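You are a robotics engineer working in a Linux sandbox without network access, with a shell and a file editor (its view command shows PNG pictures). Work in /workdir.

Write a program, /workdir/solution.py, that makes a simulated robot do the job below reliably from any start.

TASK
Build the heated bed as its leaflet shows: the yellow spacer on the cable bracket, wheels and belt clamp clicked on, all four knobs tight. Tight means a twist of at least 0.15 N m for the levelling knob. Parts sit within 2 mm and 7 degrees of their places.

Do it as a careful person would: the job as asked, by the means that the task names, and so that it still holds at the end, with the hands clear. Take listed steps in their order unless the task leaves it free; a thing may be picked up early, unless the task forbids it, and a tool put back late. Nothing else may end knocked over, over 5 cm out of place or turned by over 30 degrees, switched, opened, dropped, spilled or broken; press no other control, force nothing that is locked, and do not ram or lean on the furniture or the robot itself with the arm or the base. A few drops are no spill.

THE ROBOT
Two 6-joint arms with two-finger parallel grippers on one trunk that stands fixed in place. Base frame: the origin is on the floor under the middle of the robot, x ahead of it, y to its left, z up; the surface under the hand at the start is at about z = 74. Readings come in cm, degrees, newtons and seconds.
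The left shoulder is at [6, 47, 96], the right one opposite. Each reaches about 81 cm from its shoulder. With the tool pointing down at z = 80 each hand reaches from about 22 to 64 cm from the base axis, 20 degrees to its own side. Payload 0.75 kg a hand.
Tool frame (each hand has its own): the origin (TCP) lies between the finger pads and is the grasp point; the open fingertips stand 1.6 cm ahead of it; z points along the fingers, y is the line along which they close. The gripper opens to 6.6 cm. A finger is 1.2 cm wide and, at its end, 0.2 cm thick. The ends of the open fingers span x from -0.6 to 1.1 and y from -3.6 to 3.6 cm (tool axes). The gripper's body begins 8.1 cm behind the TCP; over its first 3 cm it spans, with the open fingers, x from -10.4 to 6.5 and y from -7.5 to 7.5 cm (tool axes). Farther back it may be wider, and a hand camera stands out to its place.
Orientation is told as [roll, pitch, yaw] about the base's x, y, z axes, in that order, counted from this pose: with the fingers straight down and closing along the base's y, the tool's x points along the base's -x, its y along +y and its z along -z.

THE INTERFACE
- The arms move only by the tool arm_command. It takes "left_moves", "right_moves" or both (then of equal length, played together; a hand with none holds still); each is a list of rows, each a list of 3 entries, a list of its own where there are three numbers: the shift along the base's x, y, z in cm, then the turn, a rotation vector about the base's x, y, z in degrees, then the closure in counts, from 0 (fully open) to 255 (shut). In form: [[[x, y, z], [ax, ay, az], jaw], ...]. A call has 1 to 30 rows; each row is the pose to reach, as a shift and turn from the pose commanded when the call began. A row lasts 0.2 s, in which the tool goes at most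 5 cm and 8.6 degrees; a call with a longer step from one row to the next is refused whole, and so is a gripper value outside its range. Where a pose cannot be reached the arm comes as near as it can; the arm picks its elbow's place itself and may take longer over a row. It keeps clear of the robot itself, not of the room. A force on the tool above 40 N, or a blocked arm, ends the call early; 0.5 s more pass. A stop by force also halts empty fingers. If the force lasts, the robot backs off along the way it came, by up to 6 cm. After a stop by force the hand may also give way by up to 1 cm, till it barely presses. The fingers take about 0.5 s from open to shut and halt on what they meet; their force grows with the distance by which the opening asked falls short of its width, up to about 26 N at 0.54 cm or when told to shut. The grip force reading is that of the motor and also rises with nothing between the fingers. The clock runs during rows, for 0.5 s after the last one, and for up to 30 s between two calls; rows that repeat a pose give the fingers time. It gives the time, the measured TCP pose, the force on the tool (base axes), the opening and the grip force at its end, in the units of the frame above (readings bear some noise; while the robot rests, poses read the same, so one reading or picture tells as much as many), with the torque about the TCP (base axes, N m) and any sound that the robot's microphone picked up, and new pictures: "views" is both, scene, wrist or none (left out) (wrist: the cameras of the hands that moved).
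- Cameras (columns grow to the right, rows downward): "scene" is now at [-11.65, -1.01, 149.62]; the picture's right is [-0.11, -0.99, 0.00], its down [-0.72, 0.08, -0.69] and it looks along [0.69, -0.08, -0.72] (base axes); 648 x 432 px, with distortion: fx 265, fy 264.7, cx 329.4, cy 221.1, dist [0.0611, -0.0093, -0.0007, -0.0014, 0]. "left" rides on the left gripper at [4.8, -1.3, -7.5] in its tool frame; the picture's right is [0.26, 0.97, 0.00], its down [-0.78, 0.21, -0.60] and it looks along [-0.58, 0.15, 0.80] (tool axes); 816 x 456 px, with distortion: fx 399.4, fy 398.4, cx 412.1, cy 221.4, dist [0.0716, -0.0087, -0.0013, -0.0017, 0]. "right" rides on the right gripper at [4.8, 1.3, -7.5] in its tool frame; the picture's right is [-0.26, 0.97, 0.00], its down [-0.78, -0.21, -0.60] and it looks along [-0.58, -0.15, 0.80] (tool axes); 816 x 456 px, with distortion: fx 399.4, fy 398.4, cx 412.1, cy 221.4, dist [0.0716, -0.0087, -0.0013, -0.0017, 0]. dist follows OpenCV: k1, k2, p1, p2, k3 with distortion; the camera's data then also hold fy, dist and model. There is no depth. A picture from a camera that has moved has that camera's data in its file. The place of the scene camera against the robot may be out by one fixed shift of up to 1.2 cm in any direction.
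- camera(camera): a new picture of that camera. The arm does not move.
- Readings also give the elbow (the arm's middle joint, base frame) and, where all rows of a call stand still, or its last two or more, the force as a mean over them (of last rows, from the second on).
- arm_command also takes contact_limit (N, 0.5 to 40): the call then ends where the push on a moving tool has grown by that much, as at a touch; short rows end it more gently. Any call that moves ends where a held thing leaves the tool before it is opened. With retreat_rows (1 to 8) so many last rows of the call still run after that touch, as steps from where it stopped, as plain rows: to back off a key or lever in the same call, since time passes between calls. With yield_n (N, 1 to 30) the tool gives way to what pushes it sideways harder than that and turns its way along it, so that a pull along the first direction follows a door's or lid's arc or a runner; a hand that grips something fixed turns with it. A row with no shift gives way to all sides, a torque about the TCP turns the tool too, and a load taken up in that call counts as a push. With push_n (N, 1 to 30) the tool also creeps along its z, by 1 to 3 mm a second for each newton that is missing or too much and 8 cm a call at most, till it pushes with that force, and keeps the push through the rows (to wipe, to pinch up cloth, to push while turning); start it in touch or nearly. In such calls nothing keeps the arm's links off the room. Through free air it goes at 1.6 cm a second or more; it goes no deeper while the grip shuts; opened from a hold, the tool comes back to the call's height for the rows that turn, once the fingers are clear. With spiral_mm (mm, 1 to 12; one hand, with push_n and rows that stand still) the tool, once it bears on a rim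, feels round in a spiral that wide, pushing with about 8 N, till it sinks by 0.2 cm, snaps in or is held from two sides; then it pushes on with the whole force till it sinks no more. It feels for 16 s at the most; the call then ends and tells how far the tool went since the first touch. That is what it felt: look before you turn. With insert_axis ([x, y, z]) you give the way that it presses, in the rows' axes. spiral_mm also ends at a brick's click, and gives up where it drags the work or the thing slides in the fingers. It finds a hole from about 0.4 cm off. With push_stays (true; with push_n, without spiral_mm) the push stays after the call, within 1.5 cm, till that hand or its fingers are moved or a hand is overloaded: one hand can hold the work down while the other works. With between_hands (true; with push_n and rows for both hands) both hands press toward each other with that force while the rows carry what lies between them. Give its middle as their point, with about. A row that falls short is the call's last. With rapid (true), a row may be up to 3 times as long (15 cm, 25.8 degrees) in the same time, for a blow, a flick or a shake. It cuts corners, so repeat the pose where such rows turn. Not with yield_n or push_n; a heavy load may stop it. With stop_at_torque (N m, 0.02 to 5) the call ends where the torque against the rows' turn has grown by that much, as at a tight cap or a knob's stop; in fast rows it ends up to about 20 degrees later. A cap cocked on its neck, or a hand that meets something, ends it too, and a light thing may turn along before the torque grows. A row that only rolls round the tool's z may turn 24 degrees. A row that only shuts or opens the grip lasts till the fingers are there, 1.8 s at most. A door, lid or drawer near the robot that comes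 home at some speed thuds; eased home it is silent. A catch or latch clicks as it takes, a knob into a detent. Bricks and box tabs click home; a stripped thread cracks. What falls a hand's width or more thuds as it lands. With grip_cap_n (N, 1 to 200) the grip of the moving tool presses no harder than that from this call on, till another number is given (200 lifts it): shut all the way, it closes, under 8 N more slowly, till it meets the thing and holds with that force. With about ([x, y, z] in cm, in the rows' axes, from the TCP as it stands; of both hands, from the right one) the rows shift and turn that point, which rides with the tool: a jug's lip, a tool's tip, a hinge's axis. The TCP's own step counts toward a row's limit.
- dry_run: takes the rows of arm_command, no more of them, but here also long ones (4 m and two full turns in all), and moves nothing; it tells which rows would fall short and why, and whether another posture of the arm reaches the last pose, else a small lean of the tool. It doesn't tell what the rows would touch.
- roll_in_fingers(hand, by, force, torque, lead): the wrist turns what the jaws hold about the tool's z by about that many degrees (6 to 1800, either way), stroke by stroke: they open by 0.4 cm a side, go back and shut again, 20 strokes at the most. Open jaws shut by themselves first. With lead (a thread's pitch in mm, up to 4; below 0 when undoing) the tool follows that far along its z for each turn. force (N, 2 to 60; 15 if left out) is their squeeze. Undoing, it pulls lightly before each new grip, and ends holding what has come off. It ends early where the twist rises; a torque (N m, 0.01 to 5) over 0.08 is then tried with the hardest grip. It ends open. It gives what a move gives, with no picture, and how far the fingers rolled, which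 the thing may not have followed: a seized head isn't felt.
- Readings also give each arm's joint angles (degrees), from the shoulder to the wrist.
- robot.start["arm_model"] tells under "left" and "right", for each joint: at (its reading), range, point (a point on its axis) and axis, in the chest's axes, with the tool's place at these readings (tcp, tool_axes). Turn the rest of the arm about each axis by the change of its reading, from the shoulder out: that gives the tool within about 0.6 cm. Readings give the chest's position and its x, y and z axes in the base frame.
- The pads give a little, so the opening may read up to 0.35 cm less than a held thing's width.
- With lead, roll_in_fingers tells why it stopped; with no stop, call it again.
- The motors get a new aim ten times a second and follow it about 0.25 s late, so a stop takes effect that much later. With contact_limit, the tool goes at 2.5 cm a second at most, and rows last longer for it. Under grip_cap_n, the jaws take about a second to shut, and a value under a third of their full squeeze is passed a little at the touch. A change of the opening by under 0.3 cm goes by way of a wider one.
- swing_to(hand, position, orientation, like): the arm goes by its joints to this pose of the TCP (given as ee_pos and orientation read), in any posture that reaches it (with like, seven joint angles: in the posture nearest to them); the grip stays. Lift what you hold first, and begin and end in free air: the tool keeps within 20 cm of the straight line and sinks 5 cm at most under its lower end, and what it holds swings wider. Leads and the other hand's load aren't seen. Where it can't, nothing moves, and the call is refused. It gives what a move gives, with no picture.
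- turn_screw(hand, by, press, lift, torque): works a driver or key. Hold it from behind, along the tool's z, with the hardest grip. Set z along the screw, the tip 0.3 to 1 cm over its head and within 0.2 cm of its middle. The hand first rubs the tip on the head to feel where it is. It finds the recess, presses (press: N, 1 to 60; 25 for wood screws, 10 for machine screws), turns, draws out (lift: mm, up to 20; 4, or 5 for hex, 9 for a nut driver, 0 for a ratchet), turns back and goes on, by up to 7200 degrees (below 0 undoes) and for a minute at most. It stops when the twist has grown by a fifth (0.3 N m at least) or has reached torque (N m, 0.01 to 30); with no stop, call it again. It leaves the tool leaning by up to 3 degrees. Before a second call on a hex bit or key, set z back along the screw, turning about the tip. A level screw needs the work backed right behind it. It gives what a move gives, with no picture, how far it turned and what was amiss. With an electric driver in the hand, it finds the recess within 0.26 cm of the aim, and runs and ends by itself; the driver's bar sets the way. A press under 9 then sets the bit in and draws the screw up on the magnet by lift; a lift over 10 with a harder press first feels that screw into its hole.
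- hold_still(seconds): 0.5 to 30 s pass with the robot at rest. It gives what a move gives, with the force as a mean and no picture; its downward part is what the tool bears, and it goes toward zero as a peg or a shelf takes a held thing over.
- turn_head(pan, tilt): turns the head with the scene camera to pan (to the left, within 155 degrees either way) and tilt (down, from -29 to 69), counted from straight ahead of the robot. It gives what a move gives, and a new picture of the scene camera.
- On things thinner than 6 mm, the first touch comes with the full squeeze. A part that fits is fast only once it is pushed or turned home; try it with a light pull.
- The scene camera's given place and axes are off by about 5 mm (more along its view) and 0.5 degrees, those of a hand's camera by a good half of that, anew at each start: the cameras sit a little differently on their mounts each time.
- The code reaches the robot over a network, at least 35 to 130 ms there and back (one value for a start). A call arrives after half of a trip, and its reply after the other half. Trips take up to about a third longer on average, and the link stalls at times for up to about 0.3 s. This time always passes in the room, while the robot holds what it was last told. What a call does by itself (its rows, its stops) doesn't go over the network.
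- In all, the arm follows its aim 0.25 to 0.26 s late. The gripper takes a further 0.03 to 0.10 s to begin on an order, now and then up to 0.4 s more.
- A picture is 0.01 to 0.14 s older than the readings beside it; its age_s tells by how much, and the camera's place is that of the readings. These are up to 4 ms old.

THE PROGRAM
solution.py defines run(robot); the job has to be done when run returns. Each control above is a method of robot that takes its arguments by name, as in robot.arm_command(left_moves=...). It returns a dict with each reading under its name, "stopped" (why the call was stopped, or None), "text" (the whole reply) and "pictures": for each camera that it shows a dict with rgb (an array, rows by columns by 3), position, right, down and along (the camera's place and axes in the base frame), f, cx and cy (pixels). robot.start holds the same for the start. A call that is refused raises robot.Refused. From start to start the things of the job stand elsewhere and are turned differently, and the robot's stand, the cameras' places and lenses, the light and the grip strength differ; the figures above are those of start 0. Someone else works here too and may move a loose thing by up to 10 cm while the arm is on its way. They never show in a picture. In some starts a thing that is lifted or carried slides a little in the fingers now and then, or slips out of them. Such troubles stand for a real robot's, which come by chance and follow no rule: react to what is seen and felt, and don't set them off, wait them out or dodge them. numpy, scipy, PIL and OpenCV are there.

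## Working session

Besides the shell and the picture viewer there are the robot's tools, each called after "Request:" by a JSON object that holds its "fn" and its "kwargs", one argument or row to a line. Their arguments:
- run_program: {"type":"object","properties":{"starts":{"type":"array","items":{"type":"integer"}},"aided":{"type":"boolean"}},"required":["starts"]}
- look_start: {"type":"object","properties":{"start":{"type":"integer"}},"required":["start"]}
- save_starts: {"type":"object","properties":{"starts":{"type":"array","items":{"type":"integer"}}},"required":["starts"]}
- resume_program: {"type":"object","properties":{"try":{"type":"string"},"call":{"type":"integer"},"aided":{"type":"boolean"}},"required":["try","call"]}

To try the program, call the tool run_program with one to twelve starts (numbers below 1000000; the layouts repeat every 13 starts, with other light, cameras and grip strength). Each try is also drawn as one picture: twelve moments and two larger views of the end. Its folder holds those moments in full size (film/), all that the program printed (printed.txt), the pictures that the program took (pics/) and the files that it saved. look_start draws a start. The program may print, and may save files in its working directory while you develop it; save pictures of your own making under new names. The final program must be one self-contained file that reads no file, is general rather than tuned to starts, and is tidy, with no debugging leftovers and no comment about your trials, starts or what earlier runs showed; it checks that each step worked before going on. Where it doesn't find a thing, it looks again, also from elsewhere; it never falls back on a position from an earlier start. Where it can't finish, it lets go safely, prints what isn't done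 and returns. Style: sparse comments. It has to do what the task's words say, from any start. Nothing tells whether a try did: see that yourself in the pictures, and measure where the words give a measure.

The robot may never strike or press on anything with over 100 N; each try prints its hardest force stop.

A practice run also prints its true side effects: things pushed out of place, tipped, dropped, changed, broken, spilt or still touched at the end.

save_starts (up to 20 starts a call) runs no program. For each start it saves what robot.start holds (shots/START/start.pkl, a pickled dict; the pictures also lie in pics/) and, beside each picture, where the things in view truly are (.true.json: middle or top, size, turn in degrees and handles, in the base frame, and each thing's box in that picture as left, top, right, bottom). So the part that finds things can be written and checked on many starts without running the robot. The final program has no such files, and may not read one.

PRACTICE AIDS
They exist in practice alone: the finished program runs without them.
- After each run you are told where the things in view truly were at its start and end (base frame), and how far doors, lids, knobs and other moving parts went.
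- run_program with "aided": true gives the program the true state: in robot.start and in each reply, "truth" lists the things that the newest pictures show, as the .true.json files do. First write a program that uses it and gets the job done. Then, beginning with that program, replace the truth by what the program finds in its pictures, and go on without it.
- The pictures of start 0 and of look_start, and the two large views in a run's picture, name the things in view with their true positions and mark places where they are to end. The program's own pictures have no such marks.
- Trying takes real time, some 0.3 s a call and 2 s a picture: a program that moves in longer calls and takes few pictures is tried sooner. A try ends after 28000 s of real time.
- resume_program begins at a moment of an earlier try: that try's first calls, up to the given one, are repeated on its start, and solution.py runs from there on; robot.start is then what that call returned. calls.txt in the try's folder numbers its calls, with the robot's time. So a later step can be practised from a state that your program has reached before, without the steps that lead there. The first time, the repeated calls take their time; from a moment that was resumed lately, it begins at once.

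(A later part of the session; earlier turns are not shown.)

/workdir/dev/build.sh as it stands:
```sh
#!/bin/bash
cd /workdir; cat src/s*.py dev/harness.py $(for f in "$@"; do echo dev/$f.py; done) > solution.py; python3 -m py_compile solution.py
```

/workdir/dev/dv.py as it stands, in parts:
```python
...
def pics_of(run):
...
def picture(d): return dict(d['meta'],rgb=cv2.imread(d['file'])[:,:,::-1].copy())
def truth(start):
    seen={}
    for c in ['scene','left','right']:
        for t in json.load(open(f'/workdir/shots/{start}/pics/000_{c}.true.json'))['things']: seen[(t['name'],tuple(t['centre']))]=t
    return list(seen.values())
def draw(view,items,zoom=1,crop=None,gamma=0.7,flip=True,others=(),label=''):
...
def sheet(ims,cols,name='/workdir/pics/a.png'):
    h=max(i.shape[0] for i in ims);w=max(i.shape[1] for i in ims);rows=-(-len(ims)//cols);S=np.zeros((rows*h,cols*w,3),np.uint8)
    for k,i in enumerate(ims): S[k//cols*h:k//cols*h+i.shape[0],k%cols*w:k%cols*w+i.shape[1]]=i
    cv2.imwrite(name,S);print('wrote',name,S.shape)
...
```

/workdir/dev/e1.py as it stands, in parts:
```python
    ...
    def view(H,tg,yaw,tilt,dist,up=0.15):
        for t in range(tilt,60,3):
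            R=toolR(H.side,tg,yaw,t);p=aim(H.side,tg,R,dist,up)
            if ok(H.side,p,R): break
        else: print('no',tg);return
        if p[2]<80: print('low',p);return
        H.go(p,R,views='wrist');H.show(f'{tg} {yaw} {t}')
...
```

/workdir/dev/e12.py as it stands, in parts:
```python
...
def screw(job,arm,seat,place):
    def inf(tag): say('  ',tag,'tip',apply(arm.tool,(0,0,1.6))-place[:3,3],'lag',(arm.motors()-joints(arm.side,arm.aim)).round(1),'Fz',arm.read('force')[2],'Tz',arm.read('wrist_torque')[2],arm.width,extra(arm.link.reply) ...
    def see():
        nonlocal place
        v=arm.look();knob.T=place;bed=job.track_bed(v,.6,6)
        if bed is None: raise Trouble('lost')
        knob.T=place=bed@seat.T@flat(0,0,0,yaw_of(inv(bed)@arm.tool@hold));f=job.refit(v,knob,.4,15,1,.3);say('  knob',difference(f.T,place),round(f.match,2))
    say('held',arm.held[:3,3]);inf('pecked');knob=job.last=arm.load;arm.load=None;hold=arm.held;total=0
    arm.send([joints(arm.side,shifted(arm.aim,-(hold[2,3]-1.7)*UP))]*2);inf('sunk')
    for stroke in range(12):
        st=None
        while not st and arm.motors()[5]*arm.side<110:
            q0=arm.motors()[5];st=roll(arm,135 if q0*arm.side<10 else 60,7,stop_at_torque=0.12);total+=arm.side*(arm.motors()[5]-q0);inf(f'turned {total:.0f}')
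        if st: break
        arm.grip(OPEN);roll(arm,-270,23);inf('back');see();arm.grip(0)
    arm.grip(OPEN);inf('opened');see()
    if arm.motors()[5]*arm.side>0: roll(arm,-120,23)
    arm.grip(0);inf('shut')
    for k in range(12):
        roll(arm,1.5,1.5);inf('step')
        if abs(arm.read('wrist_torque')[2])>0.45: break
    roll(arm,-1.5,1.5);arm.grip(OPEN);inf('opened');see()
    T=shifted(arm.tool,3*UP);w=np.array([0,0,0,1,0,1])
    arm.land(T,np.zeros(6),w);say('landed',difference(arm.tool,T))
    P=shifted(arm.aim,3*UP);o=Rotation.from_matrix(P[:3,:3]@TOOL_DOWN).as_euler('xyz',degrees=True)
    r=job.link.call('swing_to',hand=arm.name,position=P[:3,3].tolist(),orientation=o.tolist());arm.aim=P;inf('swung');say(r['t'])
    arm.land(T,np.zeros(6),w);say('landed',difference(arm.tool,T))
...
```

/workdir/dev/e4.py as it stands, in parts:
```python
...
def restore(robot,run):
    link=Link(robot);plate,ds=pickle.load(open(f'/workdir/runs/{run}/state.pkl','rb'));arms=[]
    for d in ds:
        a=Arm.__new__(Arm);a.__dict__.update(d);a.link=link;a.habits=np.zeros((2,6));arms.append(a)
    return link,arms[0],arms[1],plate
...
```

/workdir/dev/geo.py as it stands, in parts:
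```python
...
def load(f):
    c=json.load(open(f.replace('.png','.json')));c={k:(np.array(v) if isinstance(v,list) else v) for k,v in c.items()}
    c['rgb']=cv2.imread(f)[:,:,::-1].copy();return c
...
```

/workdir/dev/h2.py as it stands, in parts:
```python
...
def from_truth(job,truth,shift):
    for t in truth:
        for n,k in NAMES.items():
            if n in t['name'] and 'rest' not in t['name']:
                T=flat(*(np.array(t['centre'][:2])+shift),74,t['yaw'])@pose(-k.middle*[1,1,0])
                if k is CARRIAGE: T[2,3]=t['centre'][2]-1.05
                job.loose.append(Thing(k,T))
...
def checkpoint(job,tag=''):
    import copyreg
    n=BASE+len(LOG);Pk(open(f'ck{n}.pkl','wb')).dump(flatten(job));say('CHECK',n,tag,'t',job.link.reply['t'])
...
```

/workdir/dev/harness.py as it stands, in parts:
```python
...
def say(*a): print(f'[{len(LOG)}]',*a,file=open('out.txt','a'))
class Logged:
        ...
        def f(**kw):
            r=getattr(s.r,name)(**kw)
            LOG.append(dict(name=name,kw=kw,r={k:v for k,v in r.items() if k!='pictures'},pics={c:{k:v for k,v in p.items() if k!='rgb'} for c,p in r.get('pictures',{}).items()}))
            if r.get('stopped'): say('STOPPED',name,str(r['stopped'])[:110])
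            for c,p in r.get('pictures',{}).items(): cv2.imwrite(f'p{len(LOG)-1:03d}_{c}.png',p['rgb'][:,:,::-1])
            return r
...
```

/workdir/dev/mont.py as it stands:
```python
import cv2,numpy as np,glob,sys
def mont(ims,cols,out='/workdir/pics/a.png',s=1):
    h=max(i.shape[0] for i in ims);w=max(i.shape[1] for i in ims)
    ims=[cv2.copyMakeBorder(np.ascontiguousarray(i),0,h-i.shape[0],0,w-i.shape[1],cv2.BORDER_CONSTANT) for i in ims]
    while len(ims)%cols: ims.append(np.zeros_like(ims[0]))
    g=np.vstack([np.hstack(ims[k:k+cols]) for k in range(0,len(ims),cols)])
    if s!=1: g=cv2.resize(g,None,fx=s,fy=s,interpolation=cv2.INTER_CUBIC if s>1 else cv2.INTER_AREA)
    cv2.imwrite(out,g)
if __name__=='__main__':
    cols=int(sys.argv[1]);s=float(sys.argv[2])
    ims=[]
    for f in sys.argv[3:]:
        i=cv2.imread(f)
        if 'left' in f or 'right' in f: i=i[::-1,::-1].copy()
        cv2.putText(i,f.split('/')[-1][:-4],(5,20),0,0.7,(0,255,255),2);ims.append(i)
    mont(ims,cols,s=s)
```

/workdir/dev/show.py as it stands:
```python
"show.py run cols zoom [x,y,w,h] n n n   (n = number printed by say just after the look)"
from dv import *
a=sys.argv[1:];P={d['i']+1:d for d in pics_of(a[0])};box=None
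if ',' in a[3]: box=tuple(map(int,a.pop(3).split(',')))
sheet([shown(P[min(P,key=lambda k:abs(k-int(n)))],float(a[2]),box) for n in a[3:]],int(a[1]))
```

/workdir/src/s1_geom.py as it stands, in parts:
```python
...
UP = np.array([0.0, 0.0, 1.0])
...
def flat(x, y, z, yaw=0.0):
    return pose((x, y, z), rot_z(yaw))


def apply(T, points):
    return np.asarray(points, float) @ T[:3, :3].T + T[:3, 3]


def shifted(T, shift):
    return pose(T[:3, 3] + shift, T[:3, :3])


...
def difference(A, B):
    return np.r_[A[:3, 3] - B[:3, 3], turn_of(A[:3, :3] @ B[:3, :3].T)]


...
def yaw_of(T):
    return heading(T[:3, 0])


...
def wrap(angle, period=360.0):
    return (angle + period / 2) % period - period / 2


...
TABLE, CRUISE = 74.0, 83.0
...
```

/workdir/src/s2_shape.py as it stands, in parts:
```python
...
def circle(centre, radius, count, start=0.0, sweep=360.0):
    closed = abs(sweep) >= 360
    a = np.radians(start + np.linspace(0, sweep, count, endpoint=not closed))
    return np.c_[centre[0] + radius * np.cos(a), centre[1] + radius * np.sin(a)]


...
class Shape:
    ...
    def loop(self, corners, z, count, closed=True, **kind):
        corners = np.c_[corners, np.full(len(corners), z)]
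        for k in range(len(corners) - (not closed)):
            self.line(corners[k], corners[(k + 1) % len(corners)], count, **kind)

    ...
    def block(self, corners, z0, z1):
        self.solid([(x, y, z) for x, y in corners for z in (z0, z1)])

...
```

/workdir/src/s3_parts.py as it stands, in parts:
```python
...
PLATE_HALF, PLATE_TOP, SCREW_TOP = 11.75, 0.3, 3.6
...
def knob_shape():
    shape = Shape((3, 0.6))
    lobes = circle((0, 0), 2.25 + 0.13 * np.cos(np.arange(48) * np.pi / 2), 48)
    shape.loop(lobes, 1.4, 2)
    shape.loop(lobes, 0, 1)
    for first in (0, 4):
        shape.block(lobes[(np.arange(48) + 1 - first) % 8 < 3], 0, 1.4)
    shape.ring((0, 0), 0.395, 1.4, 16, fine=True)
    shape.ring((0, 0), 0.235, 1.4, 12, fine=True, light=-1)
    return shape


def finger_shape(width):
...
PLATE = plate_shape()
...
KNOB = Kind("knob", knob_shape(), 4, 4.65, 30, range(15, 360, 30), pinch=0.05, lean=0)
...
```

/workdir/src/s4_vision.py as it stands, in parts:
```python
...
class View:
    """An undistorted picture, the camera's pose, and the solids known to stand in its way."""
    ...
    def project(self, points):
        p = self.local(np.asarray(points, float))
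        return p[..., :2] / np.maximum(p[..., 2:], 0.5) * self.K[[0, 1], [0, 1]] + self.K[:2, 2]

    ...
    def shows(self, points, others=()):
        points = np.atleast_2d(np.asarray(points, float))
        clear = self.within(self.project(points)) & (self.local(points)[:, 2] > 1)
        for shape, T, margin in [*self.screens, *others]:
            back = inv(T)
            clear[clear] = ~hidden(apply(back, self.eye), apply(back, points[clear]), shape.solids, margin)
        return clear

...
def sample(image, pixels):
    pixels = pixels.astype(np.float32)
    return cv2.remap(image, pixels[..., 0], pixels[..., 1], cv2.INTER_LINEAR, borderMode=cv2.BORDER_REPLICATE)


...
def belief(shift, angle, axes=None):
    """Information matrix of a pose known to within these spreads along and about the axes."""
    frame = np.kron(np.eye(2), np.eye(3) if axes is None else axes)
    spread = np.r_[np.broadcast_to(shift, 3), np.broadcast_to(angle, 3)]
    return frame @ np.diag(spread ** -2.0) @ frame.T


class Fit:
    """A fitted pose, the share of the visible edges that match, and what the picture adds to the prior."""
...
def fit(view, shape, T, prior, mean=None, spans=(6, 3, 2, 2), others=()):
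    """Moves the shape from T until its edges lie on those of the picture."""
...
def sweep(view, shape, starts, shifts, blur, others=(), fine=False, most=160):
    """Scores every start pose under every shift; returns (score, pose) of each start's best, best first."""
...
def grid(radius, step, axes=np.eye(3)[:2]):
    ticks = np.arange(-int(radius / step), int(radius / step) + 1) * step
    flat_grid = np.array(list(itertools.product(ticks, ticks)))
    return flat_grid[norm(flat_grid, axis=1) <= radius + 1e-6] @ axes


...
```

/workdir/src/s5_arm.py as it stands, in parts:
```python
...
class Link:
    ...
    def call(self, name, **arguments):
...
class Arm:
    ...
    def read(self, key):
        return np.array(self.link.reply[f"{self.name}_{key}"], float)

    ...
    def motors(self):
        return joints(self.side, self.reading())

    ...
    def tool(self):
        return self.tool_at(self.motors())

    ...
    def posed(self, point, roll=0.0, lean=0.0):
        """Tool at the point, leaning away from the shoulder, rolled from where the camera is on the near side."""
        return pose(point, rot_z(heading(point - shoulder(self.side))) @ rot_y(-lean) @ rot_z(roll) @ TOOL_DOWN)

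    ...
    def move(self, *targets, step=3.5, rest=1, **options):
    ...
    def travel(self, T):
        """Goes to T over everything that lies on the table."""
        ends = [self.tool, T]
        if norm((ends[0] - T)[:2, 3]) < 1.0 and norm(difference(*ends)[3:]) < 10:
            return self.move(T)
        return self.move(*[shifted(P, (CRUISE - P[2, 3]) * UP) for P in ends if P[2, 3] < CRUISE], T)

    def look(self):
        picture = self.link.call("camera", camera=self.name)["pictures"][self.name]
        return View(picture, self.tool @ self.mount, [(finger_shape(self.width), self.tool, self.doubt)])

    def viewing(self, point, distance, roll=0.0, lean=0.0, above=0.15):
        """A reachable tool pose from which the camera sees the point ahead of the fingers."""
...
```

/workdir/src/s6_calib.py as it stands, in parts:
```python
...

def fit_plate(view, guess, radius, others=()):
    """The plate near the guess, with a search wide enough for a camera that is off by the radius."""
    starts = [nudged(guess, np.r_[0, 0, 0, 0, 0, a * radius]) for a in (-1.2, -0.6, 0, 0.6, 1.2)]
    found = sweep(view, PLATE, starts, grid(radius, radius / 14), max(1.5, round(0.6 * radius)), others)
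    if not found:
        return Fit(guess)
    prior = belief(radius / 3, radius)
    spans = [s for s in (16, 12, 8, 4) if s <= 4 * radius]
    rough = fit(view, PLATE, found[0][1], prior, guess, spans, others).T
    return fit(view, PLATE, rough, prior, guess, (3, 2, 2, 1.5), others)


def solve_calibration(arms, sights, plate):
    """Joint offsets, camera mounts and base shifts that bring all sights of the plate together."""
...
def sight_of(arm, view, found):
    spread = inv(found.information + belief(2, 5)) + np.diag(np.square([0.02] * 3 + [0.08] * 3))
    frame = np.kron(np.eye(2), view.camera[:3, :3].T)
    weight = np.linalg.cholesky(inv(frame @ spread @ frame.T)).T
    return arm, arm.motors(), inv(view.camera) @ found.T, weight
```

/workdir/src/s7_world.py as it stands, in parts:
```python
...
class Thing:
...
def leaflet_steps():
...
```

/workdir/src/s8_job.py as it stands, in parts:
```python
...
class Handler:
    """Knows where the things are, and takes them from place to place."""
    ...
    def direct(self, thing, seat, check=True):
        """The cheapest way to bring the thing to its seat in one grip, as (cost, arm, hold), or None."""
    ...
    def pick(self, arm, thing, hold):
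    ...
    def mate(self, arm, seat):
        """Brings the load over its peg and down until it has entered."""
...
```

```bash
cd /workdir; grep -v " land " runs/021_start0/out.txt | cut -c1-150 | head -90
```

```text
[1]   bed [ 0.58 -0.19 -0.01 -0.17 -0.06  0.57] 0.41 449
[7]   track knob [-0.16  0.    0.06  0.29 -0.45  0.23] 0.72 142
[10]   gripped 4.46 tips [ 0.2   0.09 -0.05]
[14]   load [-0.09 -0.05 -0.04  0.5  -0.8   0.56] 0.52 140
[14]   bed [-0.06  0.04 -0.01 -0.01  0.    0.12] 0.31 522
[17]   load [ 0.   -0.    0.    0.13  0.17  0.08] 0.58 140
[17]   bed [-0.05  0.06  0.02 -0.01 -0.01  0.14] 0.21 456
[18]   peck [-0.01 -0.01  0.51 -0.29 -0.39  0.13] [-0.2  1.5  5.9] IN
[18] held [ 0.15 -0.05  1.97]
[18]    pecked tip [0.06 0.14 0.88] lag [ 0.3  0.4  0.6  0.  -0.2 -0. ] Fz 5.9 Tz 0.07 4.46 
[19]    sunk tip [0.06 0.15 0.88] lag [ 0.3  0.2  0.5  0.   0.1 -0. ] Fz 7.8 Tz 0.08 4.46 
[20]    turned 59 tip [0.08 0.11 0.86] lag [ 0.2  0.1  0.5  0.2  0.1 -0.6] Fz 11.1 Tz 0.13 4.46 
[21]    turned 119 tip [0.03 0.05 0.85] lag [ 0.2  0.1  0.6  0.3  0.2 -0.6] Fz 10.4 Tz 0.14 4.46 
[23]    back tip [ 0.27 -0.07  0.24] lag [ 0.   0.6  1.1 -0.1 -1.1  0.9] Fz 1.9 Tz -0.12 6.55 
[24]   bed [-0.04  0.21 -0.01 -0.01  0.07  0.18] 0.41 96
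[24]   knob [ 0.12 -0.01  0.52 -0.08  0.07  1.42] 0.68
[26]    turned 254 tip [ 0.02 -0.45  0.18] lag [ 0.2  0.7  1.   0.  -0.2 -0.2] Fz 2.9 Tz 0.07 4.46 
[27] STOPPED arm_command stopped in row 16 (right hand): the torque grew by the amount asked; the commanded pose is now the measured on
[27]    turned 352 tip [-0.04 -0.25  0.18] lag [ 0.3  0.8  0.9  0.2 -0.4  0. ] Fz 1.2 Tz -0.21 4.46 stopped in row 16 (right hand): the torq
[28]    opened tip [-0.02 -0.18  0.2 ] lag [ 0.3  0.7  0.9  0.1 -0.6 -0.2] Fz 0.0 Tz -0.12 6.55 
[29]   bed [ 0.18 -0.11 -0.    0.24  0.14  0.52] 0.59 136
[29]   knob [-0.05  0.08  0.46 -0.24 -0.12  1.26] 0.7
[31]    shut tip [-0.22 -0.11  0.38] lag [ 0.2  0.7  0.5  0.1  0.2 -0.2] Fz -0.6 Tz 0.03 4.46 
[32]    step tip [-0.22 -0.11  0.38] lag [ 0.2  0.7  0.5  0.   0.2 -0.7] Fz 0.6 Tz 0.08 4.46 
[33]    step tip [-0.23 -0.11  0.38] lag [ 0.2  0.8  0.5  0.1  0.3 -0.9] Fz 2.4 Tz 0.14 4.46 
[34]    step tip [-0.23 -0.11  0.38] lag [ 0.2  0.7  0.6  0.1  0.1 -0.7] Fz 2.3 Tz 0.14 4.46 
[35]    step tip [-0.24 -0.11  0.38] lag [ 0.2  0.7  0.5  0.1  0.2 -0.7] Fz 1.9 Tz 0.12 4.46 
[36]    step tip [-0.24 -0.11  0.38] lag [ 0.2  0.7  0.5  0.   0.2 -0.9] Fz 2.5 Tz 0.1 4.46 
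[37]    step tip [-0.25 -0.11  0.38] lag [ 0.2  0.7  0.6  0.1  0.2 -0.7] Fz 0.9 Tz 0.14 4.46 
[38]    step tip [-0.26 -0.11  0.38] lag [ 0.2  0.8  0.4  0.2  0.4 -0.9] Fz 1.1 Tz 0.15 4.46 
[39]    step tip [-0.26 -0.1   0.37] lag [ 0.2  0.8  0.5  0.1  0.3 -1.1] Fz 1.9 Tz 0.18 4.46 
[40]    step tip [-0.27 -0.1   0.37] lag [ 0.2  0.8  0.4  0.2  0.4 -0.9] Fz 2.6 Tz 0.14 4.46 
[41]    step tip [-0.27 -0.1   0.37] lag [ 0.2  0.8  0.5  0.3  0.3 -1.2] Fz 2.9 Tz 0.12 4.46 
[42]    step tip [-0.28 -0.1   0.37] lag [ 0.2  0.8  0.4  0.3  0.3 -1. ] Fz 2.4 Tz 0.15 4.46 
[43]    step tip [-0.28 -0.09  0.37] lag [ 0.2  0.8  0.5  0.3  0.2 -1.1] Fz 2.0 Tz 0.16 4.46 
[45]    opened tip [-0.27 -0.12  0.38] lag [ 0.2  0.8  0.4  0.2  0.5 -0.1] Fz 0.8 Tz -0.1 6.55 
[46]   bed [-0.08 -0.05  0.02  0.13  0.21 -0.58] 0.35 450
```

```bash
cd /workdir/dev; python3 show.py 021 2 1 1 24 29 46
```

```text
wrote /workdir/pics/a.png (912, 1632, 3)
```

View /workdir/pics/a.png

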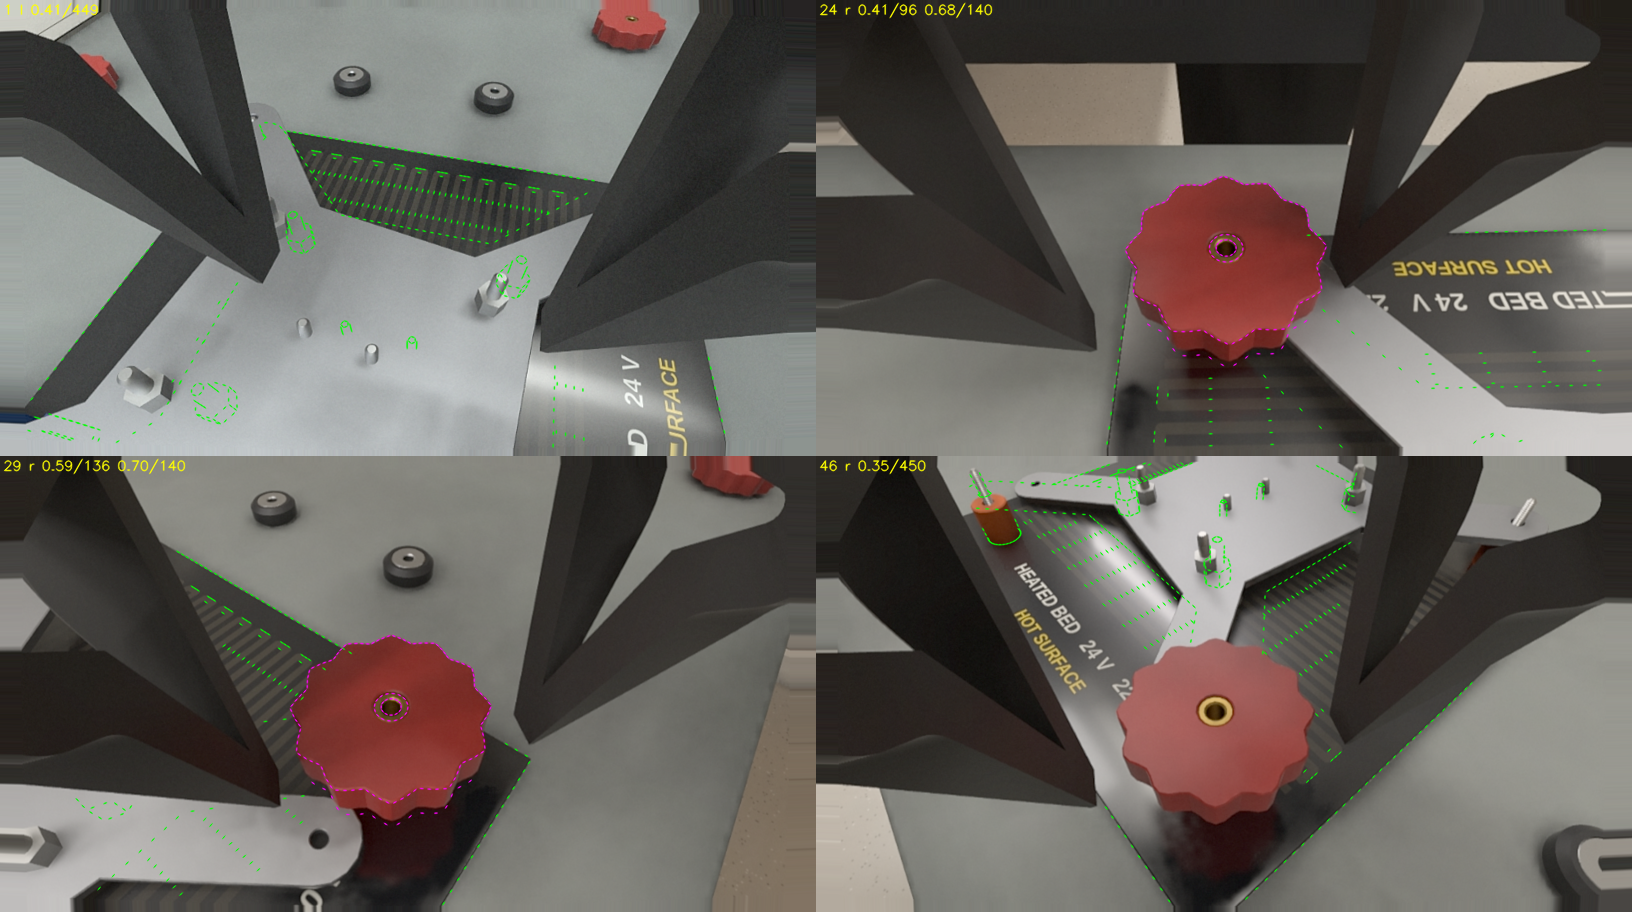

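```bash
cd /workdir; python3 - <<'E'
p='src/s3_parts.py';s=open(p).read()
s=s.replace('shape.loop(lobes, 0, 1)','shape.loop(lobes, 0.3, 1)').replace('% 8 < 3], 0, 1.4)','% 8 < 3], 0.3, 1.4)\n    shape.block(circle((0, 0), 0.9, 12), 0, 0.3)')
open(p,'w').write(s)
E
cat > dev/e13.py <<'E'
def main(robot):
    link,L,R,plate=restore(robot,'009_start0')
    job=Handler.__new__(Handler);job.link=link;job.arms=(L,R);L.load=R.load=None;job.bed=Thing(None,plate,PLATE);job.loose=[];job.active=None
    from_truth(job,json.load(open('/workdir/shots/0/pics/000_scene.true.json'))['things'],[.45,-.05]);job.steps=leaflet_steps();seat=job.steps[5][2]
    (cost,arm,hold),thing=min([(p,t) for t in job.loose if t.kind is KNOB for p in [job.direct(t,seat)] if p],key=lambda p:p[0][0])
    job.pick(arm,thing,hold);place=job.mate(arm,seat);screw(job,arm,seat,place)
    arm.move(shifted(arm.tool,5*UP))
E
sed -i 's/-(hold\[2,3\]-1.7)\*UP/0*UP/; s/stop_at_torque=0.12/stop_at_torque=0.18/' dev/e12.py
dev/build.sh e4 h2 e12 e13
```

```text
(no output)
```

Request:
{"fn": "resume_program", "kwargs": {
  "try": "009_start0",
  "call": 36
}}

```text
start 0: the program crashed; ended at 254 s after 68 calls; force stops 0; side effects: bed plate is still touched; picture: runs/022_start0/film.png
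truly, at the start (base frame, cm): heated bed plate middle [36.0, 4.5, 75.8], turned -91.0 degrees; cable bracket middle [53.1, 14.9, 74.7], turned -87.0 degrees; short bed spacer middle [57.4, 9.3, 74.7], turned -109.0 degrees; tall bed spacer middle [60.5, -21.3, 74.9], turned -31.0 degrees; tall bed spacer middle [52.4, 4.3, 74.9], turned 23.0 degrees; tall bed spacer middle [47.5, -18.6, 74.9], turned -135.0 degrees; bed carriage middle [44.9, 32.7, 76.2], turned -95.0 degrees; rail wheel middle [43.4, -12.3, 74.5], turned -124.0 degrees; rail wheel middle [34.3, -12.8, 74.5], turned 86.0 degrees; rail wheel middle [49.9, -24.7, 74.5], turned -108.0 degrees; rail wheel middle [43.2, -26.3, 74.5], turned -156.0 degrees; belt clamp middle [54.5, -28.5, 74.7], turned -38.0 degrees; levelling knob middle [26.0, -23.7, 74.7], turned -173.0 degrees; levelling knob middle [24.5, -33.2, 74.7], turned 155.0 degrees; levelling knob middle [60.3, -7.2, 74.7], turned 77.0 degrees; levelling knob middle [37.8, -37.1, 74.7], turned -100.0 degrees
truly, at the end (base frame, cm): heated bed plate middle [29.5, -16.5, 75.8], turned 142.0 degrees; cable bracket middle [53.1, 14.9, 74.7], turned -87.0 degrees; short bed spacer middle [57.4, 9.3, 74.7], turned -109.0 degrees; tall bed spacer middle [60.5, -21.3, 74.9], turned -31.0 degrees; tall bed spacer middle [56.2, 0.6, 74.9], turned 172.0 degrees; bed carriage middle [44.9, 32.7, 76.2], turned -95.0 degrees; rail wheel middle [23.0, -27.8, 74.5], turned -60.0 degrees; rail wheel middle [42.1, -30.1, 74.5], turned -72.0 degrees; belt clamp middle [54.5, -28.5, 74.7], turned -38.0 degrees; levelling knob middle [28.0, -4.5, 77.2], turned 82.0 degrees; levelling knob middle [24.5, -33.2, 74.7], turned 155.0 degrees; levelling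 knob middle [60.3, -7.2, 74.7], turned 77.0 degrees; levelling knob middle [37.8, -37.1, 74.7], turned -100.0 degrees; green lead middle [32.4, 49.0, 74.3]; green plug middle [43.3, 46.6, 74.5], turned -90.0 degrees; carriage rest middle [39.2, 24.1, 74.9], turned -102.0 degrees
Traceback (most recent call last):
  File "solution.py", line 1259, in run
    try: main(Logged(robot))
         ~~~~^^^^^^^^^^^^^^^
  File "solution.py", line 1407, in main
    job.pick(arm,thing,hold);place=job.mate(arm,seat);screw(job,arm,seat,place)
                                                      ~~~~~^^^^^^^^^^^^^^^^^^^^
  File "solution.py", line 1384, in screw
    arm.grip(OPEN);roll(arm,-270,23);inf('back');see();arm.grip(0)
                                                 ~~~^^
  File "solution.py", line 1375, in see
    if bed is None: raise Trouble('lost')
                    ^^^^^^^^^^^^^^^^^^^^^
<run_path>.Trouble: lost
```

```bash
cd /workdir; grep -v " land " runs/022_start0/out.txt | cut -c1-130 | head -90
```

```text
[4]   track knob [-0.16  0.04  0.11  0.1  -0.44  0.17] 0.73 142
[7]   gripped 4.46 tips [ 0.09  0.04 -0.07]
[11]   load [-0.04 -0.04 -0.04  0.23 -0.68  0.  ] 0.68 140
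[11]   bed [-0.04  0.09  0.02  0.2   0.15  0.05] 0.61 612
[14]   load [ 0.01  0.01 -0.01 -0.9   0.62 -0.33] 0.67 141
[14]   bed [-0.02  0.01  0.03  0.22  0.07  0.02] 0.6 574
[15]   peck [-0.01 -0.02  0.51 -0.75  0.99  0.25] [ 0.2 -1.   5.2] IN
[15] held [ 0.11 -0.03  1.93]
[15]    pecked tip [-0.01  0.1   0.84] lag [ 0.3  0.7 -0.  -0.2  0.4  0.1] Fz 5.2 Tz 0.05 4.46 
[16]    sunk tip [-0.01  0.1   0.84] lag [ 0.3  0.7 -0.  -0.2  0.4  0.1] Fz 6.3 Tz 0.09 4.46 
[17]    turned 134 tip [0.03 0.12 0.8 ] lag [-0.   0.8 -0.   0.5  0.3 -0.8] Fz 5.6 Tz 0.15 4.46 
[19]    back tip [ 0.15 -0.11  0.28] lag [-0.   1.   0.8 -0.2 -1.   0.9] Fz 0.0 Tz -0.01 6.55 
[20]   bed [ 0.    0.23  0.01 -0.13 -0.08  0.01] 0.74 69
[20]   knob [0.11 0.01 0.49 0.09 0.42 0.52] 0.81
[22]    turned 269 tip [-0.09 -0.6   0.23] lag [ 0.1  1.   0.8 -0.  -0.1 -0. ] Fz 0.2 Tz 0.12 4.46 
[23]    turned 403 tip [-0.18 -0.37  0.27] lag [ 0.1  1.1  0.6  0.4 -0.2 -0.6] Fz 0.2 Tz 0.12 4.46 
[25]    back tip [ 0.06 -0.41  0.17] lag [ 0.   1.1  0.8 -0.1 -0.8  0.9] Fz -0.4 Tz -0.08 6.55 
[26]   bed [-0.13 -0.29 -0.01 -0.12 -0.04 -0.4 ] 0.72 71
[26]   knob [0.1  0.01 0.44 0.15 0.52 1.4 ] 0.83
[28]    turned 537 tip [ 0.06 -0.4   0.21] lag [ 0.1  1.2  0.5 -0.2  0.4 -0.5] Fz -1.1 Tz 0.14 4.46 
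[29]    turned 672 tip [ 0.02 -0.12  0.24] lag [ 0.1  1.2  0.5  0.4 -0.2 -0.5] Fz -0.2 Tz 0.08 4.46 
[31]    back tip [ 0.15 -0.16  0.09] lag [ 0.1  1.2  0.8  0.1 -0.8  0.4] Fz -0.5 Tz -0.09 6.55 
[32]   bed [ 0.01 -0.08  0.01 -0.1  -0.05  0.39] 0.75 69
[32]   knob [0.1  0.01 0.38 0.11 0.59 1.42] 0.84
[34]    turned 807 tip [-0.   -0.25  0.21] lag [ 0.2  1.2  0.5 -0.3  0.4 -0.2] Fz 0.1 Tz 0.12 4.46 
[35]    turned 941 tip [-0.1   0.03  0.17] lag [ 0.2  1.2  0.5  0.4 -0.3 -0.5] Fz -0.3 Tz 0.14 4.46 
[37]    back tip [ 0.06 -0.15 -0.01] lag [ 0.1  1.2  1.  -0.2 -0.8  0.8] Fz -1.5 Tz -0.1 6.55 
[38]   bed [-0.01  0.    0.   -0.11 -0.04 -0.22] 0.74 68
[38]   knob [0.1  0.01 0.34 0.17 0.39 1.73] 0.84
[40]    turned 1076 tip [-0.   -0.27  0.1 ] lag [ 0.2  1.3  0.6 -0.1  0.1 -0.3] Fz 0.4 Tz 0.11 4.47 
[41]    turned 1210 tip [-0.07 -0.09  0.06] lag [ 0.2  1.3  0.6  0.3 -0.3 -0.8] Fz -3.0 Tz 0.14 4.46 
[43]    back tip [ 0.14 -0.09  0.02] lag [ 0.1  1.3  0.8 -0.2 -0.8  1. ] Fz -1.4 Tz -0.1 6.55 
[44]   bed [-0.06  0.01  0.   -0.1  -0.06  0.06] 0.74 71
[44]   knob [0.1  0.01 0.28 0.15 0.45 2.52] 0.84
[46]    turned 1344 tip [ 0.04 -0.31  0.12] lag [ 0.2  1.3  0.6 -0.2  0.2 -0.3] Fz 0.2 Tz 0.14 4.47 
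[47]    turned 1479 tip [-0.03 -0.02  0.11] lag [ 0.2  1.3  0.5  0.5 -0.3 -0.8] Fz -2.5 Tz 0.15 4.47 
[49]    back tip [ 0.21 -0.05  0.05] lag [ 0.1  1.2  0.8 -0.1 -0.9  1. ] Fz -0.9 Tz -0.11 6.57 
[50]   bed [ 0.05 -0.05 -0.   -0.13 -0.08  0.03] 0.76 68
[50]   knob [0.1  0.   0.22 0.05 0.53 2.62] 0.83
[52]    turned 1613 tip [ 0.07 -0.16  0.17] lag [ 0.2  1.3  0.5 -0.2  0.1 -0.3] Fz -0.3 Tz 0.11 4.47 
[53]    turned 1747 tip [-0.05  0.02  0.09] lag [ 0.1  1.3  0.7  0.5 -0.5 -1.1] Fz -0.3 Tz 0.18 4.47 
[55]    back tip [ 0.1  -0.1  -0.01] lag [ 0.1  1.2  1.  -0.1 -0.8  1.1] Fz -1.0 Tz -0.07 6.57 
[56]   bed [-0.01  0.02 -0.01 -0.1  -0.04  0.25] 0.77 69
[56]   knob [0.1  0.   0.17 0.1  0.52 3.36] 0.83
[58]    turned 1882 tip [ 0.05 -0.18  0.13] lag [ 0.1  1.3  0.6 -0.2  0.  -0.1] Fz 0.2 Tz 0.11 4.47 
[59]    turned 2016 tip [-0.1   0.01  0.1 ] lag [ 0.2  1.3  0.6  0.4 -0.3 -0.9] Fz 0.9 Tz 0.14 4.47 
[61]    back tip [0.12 0.05 0.04] lag [ 0.1  1.3  0.7  0.  -0.9  0.5] Fz -1.6 Tz -0.06 6.57 
[62]   bed [-0.01  0.02  0.   -0.12 -0.05 -0.34] 0.76 70
[62]   knob [0.1  0.01 0.12 0.07 0.55 2.59] 0.83
[64]    turned 2150 tip [-0.03 -0.19  0.14] lag [ 0.3  1.2  0.6 -0.1  0.  -0.6] Fz 0.4 Tz 0.33 4.47 
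[65]    turned 2284 tip [ 0.55 -0.27  0.05] lag [-0.3  1.3  0.6 -0.2 -0.6 -1.7] Fz -1.3 Tz 0.66 4.5 heard: thud
[67]    back tip [ 0.38 -0.17  0.01] lag [-0.1  1.3  0.8 -0.2 -0.9  1.2] Fz -0.9 Tz -0.06 6.6 
[68]   bed [-0.59  0.73 -0.01 -0.   -0.04  0.51] 0.06 79
```

```bash
cd /workdir
cat > dev/t2.py <<'E'
from dv import *
def plate_in_scene(view):
    starts=[flat(x,y,TABLE,yaw) for x in (30,42,54) for y in (-12,0,12) for yaw in range(0,90,6)]
    T=sweep(view,PLATE,starts,grid(8.5,0.7),2.0,most=64)[0][1]
    return fit(view,PLATE,T,belief([3,3,0.5],[0.5,0.5,10]),spans=(5,4,4))
ims=[]
for S in range(13):
    st=pickle.load(open(f'/workdir/shots/{S}/start.pkl','rb'));v=View(st['pictures']['scene']);t=time.time();f=plate_in_scene(v)
    p=[t for t in truth(S) if 'plate' in t['name']][0];c=[t for t in truth(S) if 'carriage' in t['name']][0]
    print(S,(f.T[:2,3]-p['centre'][:2]).round(1),round(wrap(yaw_of(f.T)-p['yaw'],90),1),round(f.match,2),round(time.time()-t,1),'plate',p['centre'][:2],p['yaw'],'carr',c['centre'],c['yaw'],st['head pan, tilt'],st['left_ee_pos'],st['right_ee_pos'])
    ims.append(draw(v,[(PLATE,f.T)],1,(110,90,440,260),1,False,label=str(S)))
sheet(ims,4)
E
cd dev; python3 t2.py
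```

```text
0 [ 1.5 -0.7] -0.2 0.95 1.4 plate [36.0, 4.5] -91.0 carr [44.9, 32.7, 76.2] -95.0 [-6.3, 46.2] [28.32, 5.82, 105.83] [37.8, -25.01, 101.92]
1 [1.2 1.4] -0.5 0.97 1.6 plate [39.9, -0.9] -92.0 carr [41.4, 27.9, 76.4] 77.0 [-2.0, 50.6] [34.22, 8.64, 98.34] [38.52, -28.68, 103.63]
2 [ 1.1 -1.2] -0.2 0.96 1.8 plate [42.4, 3.1] -97.0 carr [45.9, 28.8, 75.0] -178.0 [-5.6, 51.2] [33.16, 12.31, 101.51] [37.16, -19.02, 102.04]
3 [-0.9  0.4] -0.0 0.95 1.3 plate [45.4, 5.2] -83.0 carr [40.8, 34.3, 76.5] 120.0 [6.0, 50.2] [27.91, 7.43, 107.2] [44.54, -30.01, 99.07]
4 [ 0.4 -0.1] 0.4 0.96 1.4 plate [40.0, 5.0] -87.0 carr [51.8, 29.9, 75.9] 96.0 [17.8, 60.1] [38.2, 16.82, 98.23] [32.59, -13.65, 101.29]
5 [-0.1  0.8] -0.5 0.97 1.8 plate [38.3, 0.8] -171.0 carr [43.8, 29.8, 76.7] 115.0 [14.0, 47.7] [26.81, 11.02, 107.52] [36.05, -21.11, 100.68]
6 [-0.4 -0.1] -0.1 0.97 1.4 plate [44.0, 1.0] -90.0 carr [39.4, 30.4, 76.5] -136.0 [19.2, 56.8] [26.91, 10.74, 106.59] [37.29, -18.61, 96.5]
7 [0.4 0.2] 0.1 0.97 1.8 plate [44.0, -9.0] -90.0 carr [55.1, 19.3, 76.5] 26.0 [-2.1, 54.5] [28.79, 2.47, 106.02] [37.18, -40.12, 104.77]
8 [-1.   0.4] 0.1 0.96 1.4 plate [44.0, 1.0] -90.0 carr [39.0, 29.7, 76.8] -159.0 [9.5, 58.2] [34.1, 9.01, 98.32] [33.81, -24.58, 103.65]
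9 [0.7 0.5] 0.2 0.97 2.0 plate [39.0, -4.0] -90.0 carr [39.4, 24.1, 76.4] 83.0 [6.5, 49.7] [33.31, 11.71, 97.67] [48.36, -32.4, 96.65]
10 [ 0.3 -0.6] -0.4 0.97 2.2 plate [40.4, -4.1] 86.0 carr [52.6, 22.5, 76.0] 93.0 [-7.1, 59.3] [35.14, 2.23, 98.87] [35.06, -30.3, 101.47]
11 [0.4 0.1] -0.4 0.96 2.1 plate [44.0, -4.0] -90.0 carr [42.7, 25.3, 76.8] -14.0 [9.4, 47.9] [34.49, 7.39, 98.17] [43.27, -32.58, 105.73]
12 [0.6 0.2] -0.0 0.96 1.7 plate [44.0, 1.0] -90.0 carr [39.5, 28.9, 76.6] 85.0 [5.1, 57.4] [34.84, 5.25, 97.18] [35.42, -22.23, 105.8]
wrote /workdir/pics/a.png (1040, 1760, 3)
```

View /workdir/pics/a.png

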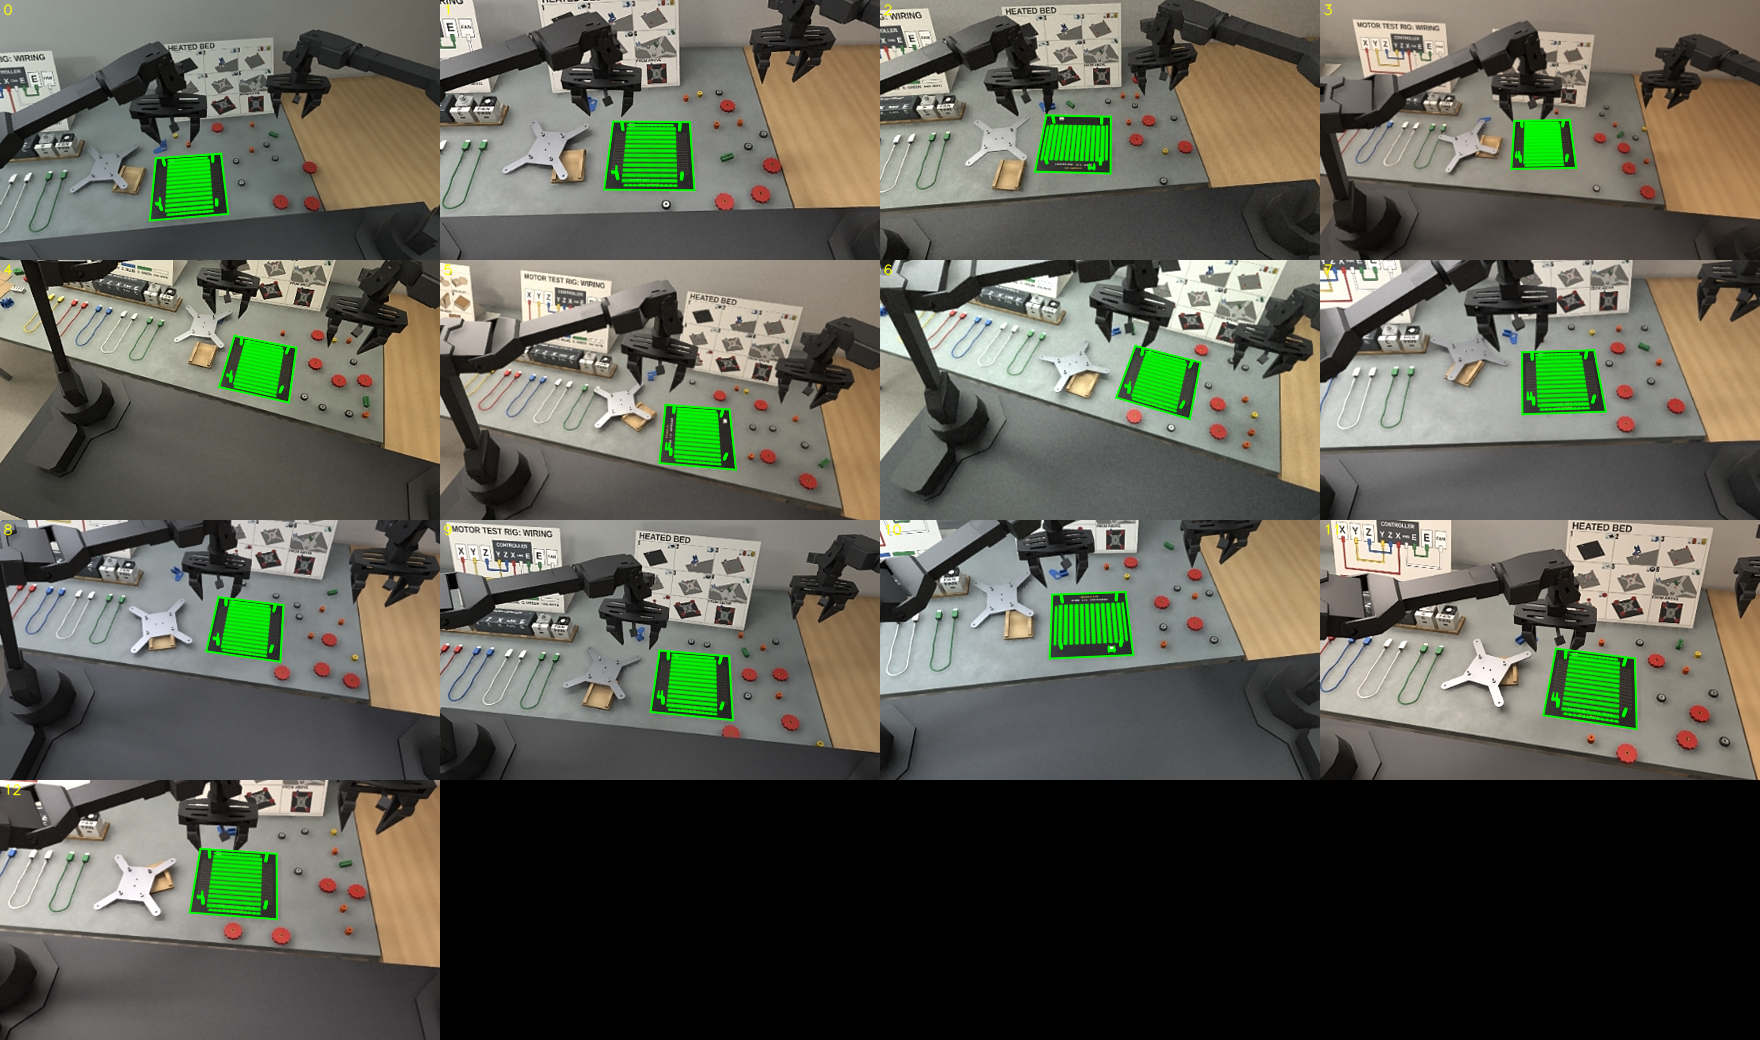

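```bash
cd /workdir; python3 - <<'E'
p='src/s6_calib.py';s=open(p).read()
s=s.replace('''def fit_plate(view, guess, radius, others=()):''','''def plate_in_scene(view):
    starts = [flat(x, y, TABLE, yaw) for x in (30, 42, 54) for y in (-12, 0, 12) for yaw in range(0, 90, 6)]
    found = sweep(view, PLATE, starts, grid(8.5, 0.7), 2.0, most=64)
    return fit(view, PLATE, found[0][1], belief([3, 3, 0.5], [0.5, 0.5, 10]), spans=(5, 4, 4)) if found else Fit(None)


def by_connector(view, T):
    """The plate's pose turned by quarters until the white connector is in its place, or None."""
    top = [(x, y, 0.95) for x in np.linspace(-6.35, -5.25, 6) for y in (9.35, 9.62, 9.9)]
    beside = [(x, y, PLATE_TOP) for x in (-4.0, -3.4, -2.8) for y in (9.0, 10.2)]
    for yaw in range(0, 360, 90):
        P = T @ flat(0, 0, 0, yaw)
        points = apply(P, top + beside)
        light = sample(view.lab[..., 0], view.project(points)[None])[0]
        contrast = np.percentile(light[:len(top)], 30) - np.median(light[len(top):])
        say('  conn', yaw, view.shows(points).all(), round(contrast))
        if view.shows(points).all() and contrast > 22:
            return P
    return None


def fit_plate(view, guess, radius, others=()):''')
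open(p,'w').write(s)
E
cat > dev/t3.py <<'E'
import dv
from dv import *
for S in (0,1,5,9):
    p=[t for t in truth(S) if 'plate' in t['name']][0];P=pics_of(f'005_start{S}');P=[d for d in P if d['cam']!='scene']
    for d in P[:60:7]:
        v=View(picture(d),None,[(finger_shape(6.6),d['tool'],0.5)]);out=[]
        f=fit_plate(v,flat(*p['centre'][:2],74,p['yaw']+90),6)
        dv.say=lambda *a:out.append(a[3] if a[2] else None)
        Q=by_connector(v,f.T);print(S,d['i'],round(f.match,2),out,None if Q is None else round(wrap(yaw_of(Q)-p['yaw'])))
E
cd dev; python3 t3.py
```

```text
0 3 0.19 [-4, None, 0, None] None
0 10 0.12 [-34, -3, None, 33] 8
0 17 0.24 [-13, -2, None, None] None
0 24 0.21 [None, None, -2, None] None
0 31 0.16 [None, -1, None, -3] None
0 41 0.23 [-8, -5, None, None] None
0 48 0.24 [None, -7, -1, 52] 6
0 55 0.21 [-13, -1, None, 50] 6
0 62 0.23 [None, None, 0, None] None
1 3 0.27 [-8, None, -2, None] None
1 10 0.15 [None, None, None, 47] 1
1 17 0.17 [-10, -2, None, None] None
1 24 0.28 [-9, None, -1, None] None
1 31 0.26 [3, None, -3, 74] 1
1 41 0.22 [None, None, None, None] None
1 48 0.22 [None, None, None, 45] -2
1 55 0.24 [None, None, 0, None] None
1 62 0.27 [None, None, 5, None] None
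5 3 0.18 [-8, -43, 1, 32] -6
5 10 0.08 [14, None, None, None] None
5 17 0.29 [None, -8, -7, None] None
5 24 0.12 [None, 5, None, 2] None
5 31 0.24 [-22, None, -9, None] None
5 41 0.22 [None, None, -26, 77] 1
5 48 0.23 [-3, None, -21, None] None
5 55 0.2 [None, -13, -9, None] None
5 62 0.24 [None, None, None, 72] 0
9 3 0.2 [-4, None, 1, None] None
9 10 0.23 [None, None, 2, 50] 6
9 17 0.2 [None, None, None, 44] 6
9 24 0.22 [None, None, 0, 52] 5
9 31 0.15 [10, None, None, None] None
9 41 0.22 [None, -4, 3, None] None
9 48 0.21 [None, None, None, 55] -1
9 55 0.24 [None, None, -2, 40] 1
9 62 0.22 [None, -4, None, 44] 0
```

```bash
cd /workdir/dev; cat > t3.py <<'E'
import dv
from dv import *
for S in range(13):
    st=pickle.load(open(f'/workdir/shots/{S}/start.pkl','rb'));v=View(st['pictures']['scene']);f=plate_in_scene(v);out=[]
    p=[t for t in truth(S) if 'plate' in t['name']][0]
    dv.say=lambda *a:out.append(a[3] if a[2] else None)
    Q=by_connector(v,f.T);print(S,round(f.match,2),out,None if Q is None else round(wrap(yaw_of(Q)-p['yaw'])))
E
sed -i 's/contrast > 22:/contrast > 122:/' ../src/s6_calib.py; python3 t3.py; sed -i 's/contrast > 122:/contrast > 22:/' ../src/s6_calib.py
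```

```text
0 0.95 [1, -4, 0, 46] None
1 0.97 [-1, -2, 0, 46] None
2 0.96 [-4, 0, 45, 1] None
3 0.95 [0, -4, 0, 43] None
4 0.96 [0, -3, -1, 44] None
5 0.97 [-7, -1, 54, -1] None
6 0.97 [1, -8, -2, 54] None
7 0.97 [0, -5, 0, 47] None
8 0.96 [0, -4, 0, 49] None
9 0.97 [0, -2, 0, 51] None
10 0.97 [56, 0, -6, 0] None
11 0.96 [-1, -4, 0, 48] None
12 0.96 [0, -6, -2, 54] None
```

```bash
cd /workdir; python3 - <<'E'
p='src/s6_calib.py';s=open(p).read()
s=s.replace("        say('  conn', yaw, view.shows(points).all(), round(contrast))\n","").replace("contrast > 22","contrast > 16")
open(p,'w').write(s)
E
cat > dev/e14.py <<'E'
def main(robot):
    job=Handler(robot)
    for arm in job.arms: arm.travel(arm.posed(np.array([27.0,-52.0*arm.side,96.0])))
    v=View(job.link.call('turn_head',pan=0,tilt=50)['pictures']['scene']);f=plate_in_scene(v);plate=by_connector(v,f.T);plate=flat(*plate[:2,3],TABLE,yaw_of(plate));say('scene',plate[:3,3],yaw_of(plate))
    sights=[]
    for arm in job.arms:
        for k,(roll,lean,dist) in enumerate([(0,0,32),(0,-18,24),(0,20,22),(-75,0,28),(-150,15,24),(75,0,28),(150,15,24)]):
            T=arm.viewing(plate[:3,3],dist,roll,lean)
            if T is None or T[2,3]<83: say('skip',k);continue
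            st=arm.move(T);v=arm.look();f=fit_plate(v,plate,6 if k<2 else 2)
            if f.match>.3:
                sights.append(sight_of(arm,v,f));plate,e=solve_calibration(job.arms,sights,plate)
            say(arm.name,k,st,round(f.match,2),f.count,difference(f.T,plate),'e',e[-1].round(1))
        arm.doubt=.12;say(arm.calibration)
        for x,y in ((26,4),(58,6),(62,24),(46,30),(29,27)):
            T=arm.viewing((x,-y*arm.side,TABLE),32,0,-20);arm.move(T);arm.look();say('view',x,y,arm.tool[:3,3],arm.motors())
        arm.travel(arm.posed(np.array([27.0,-52.0*arm.side,96.0])))
    say('plate',plate[:3,3],yaw_of(plate),e.round(1));job.bed=Thing(None,plate,PLATE);checkpoint(job)
E
dev/build.sh e4 h2 e14
```

```text
(no output)
```

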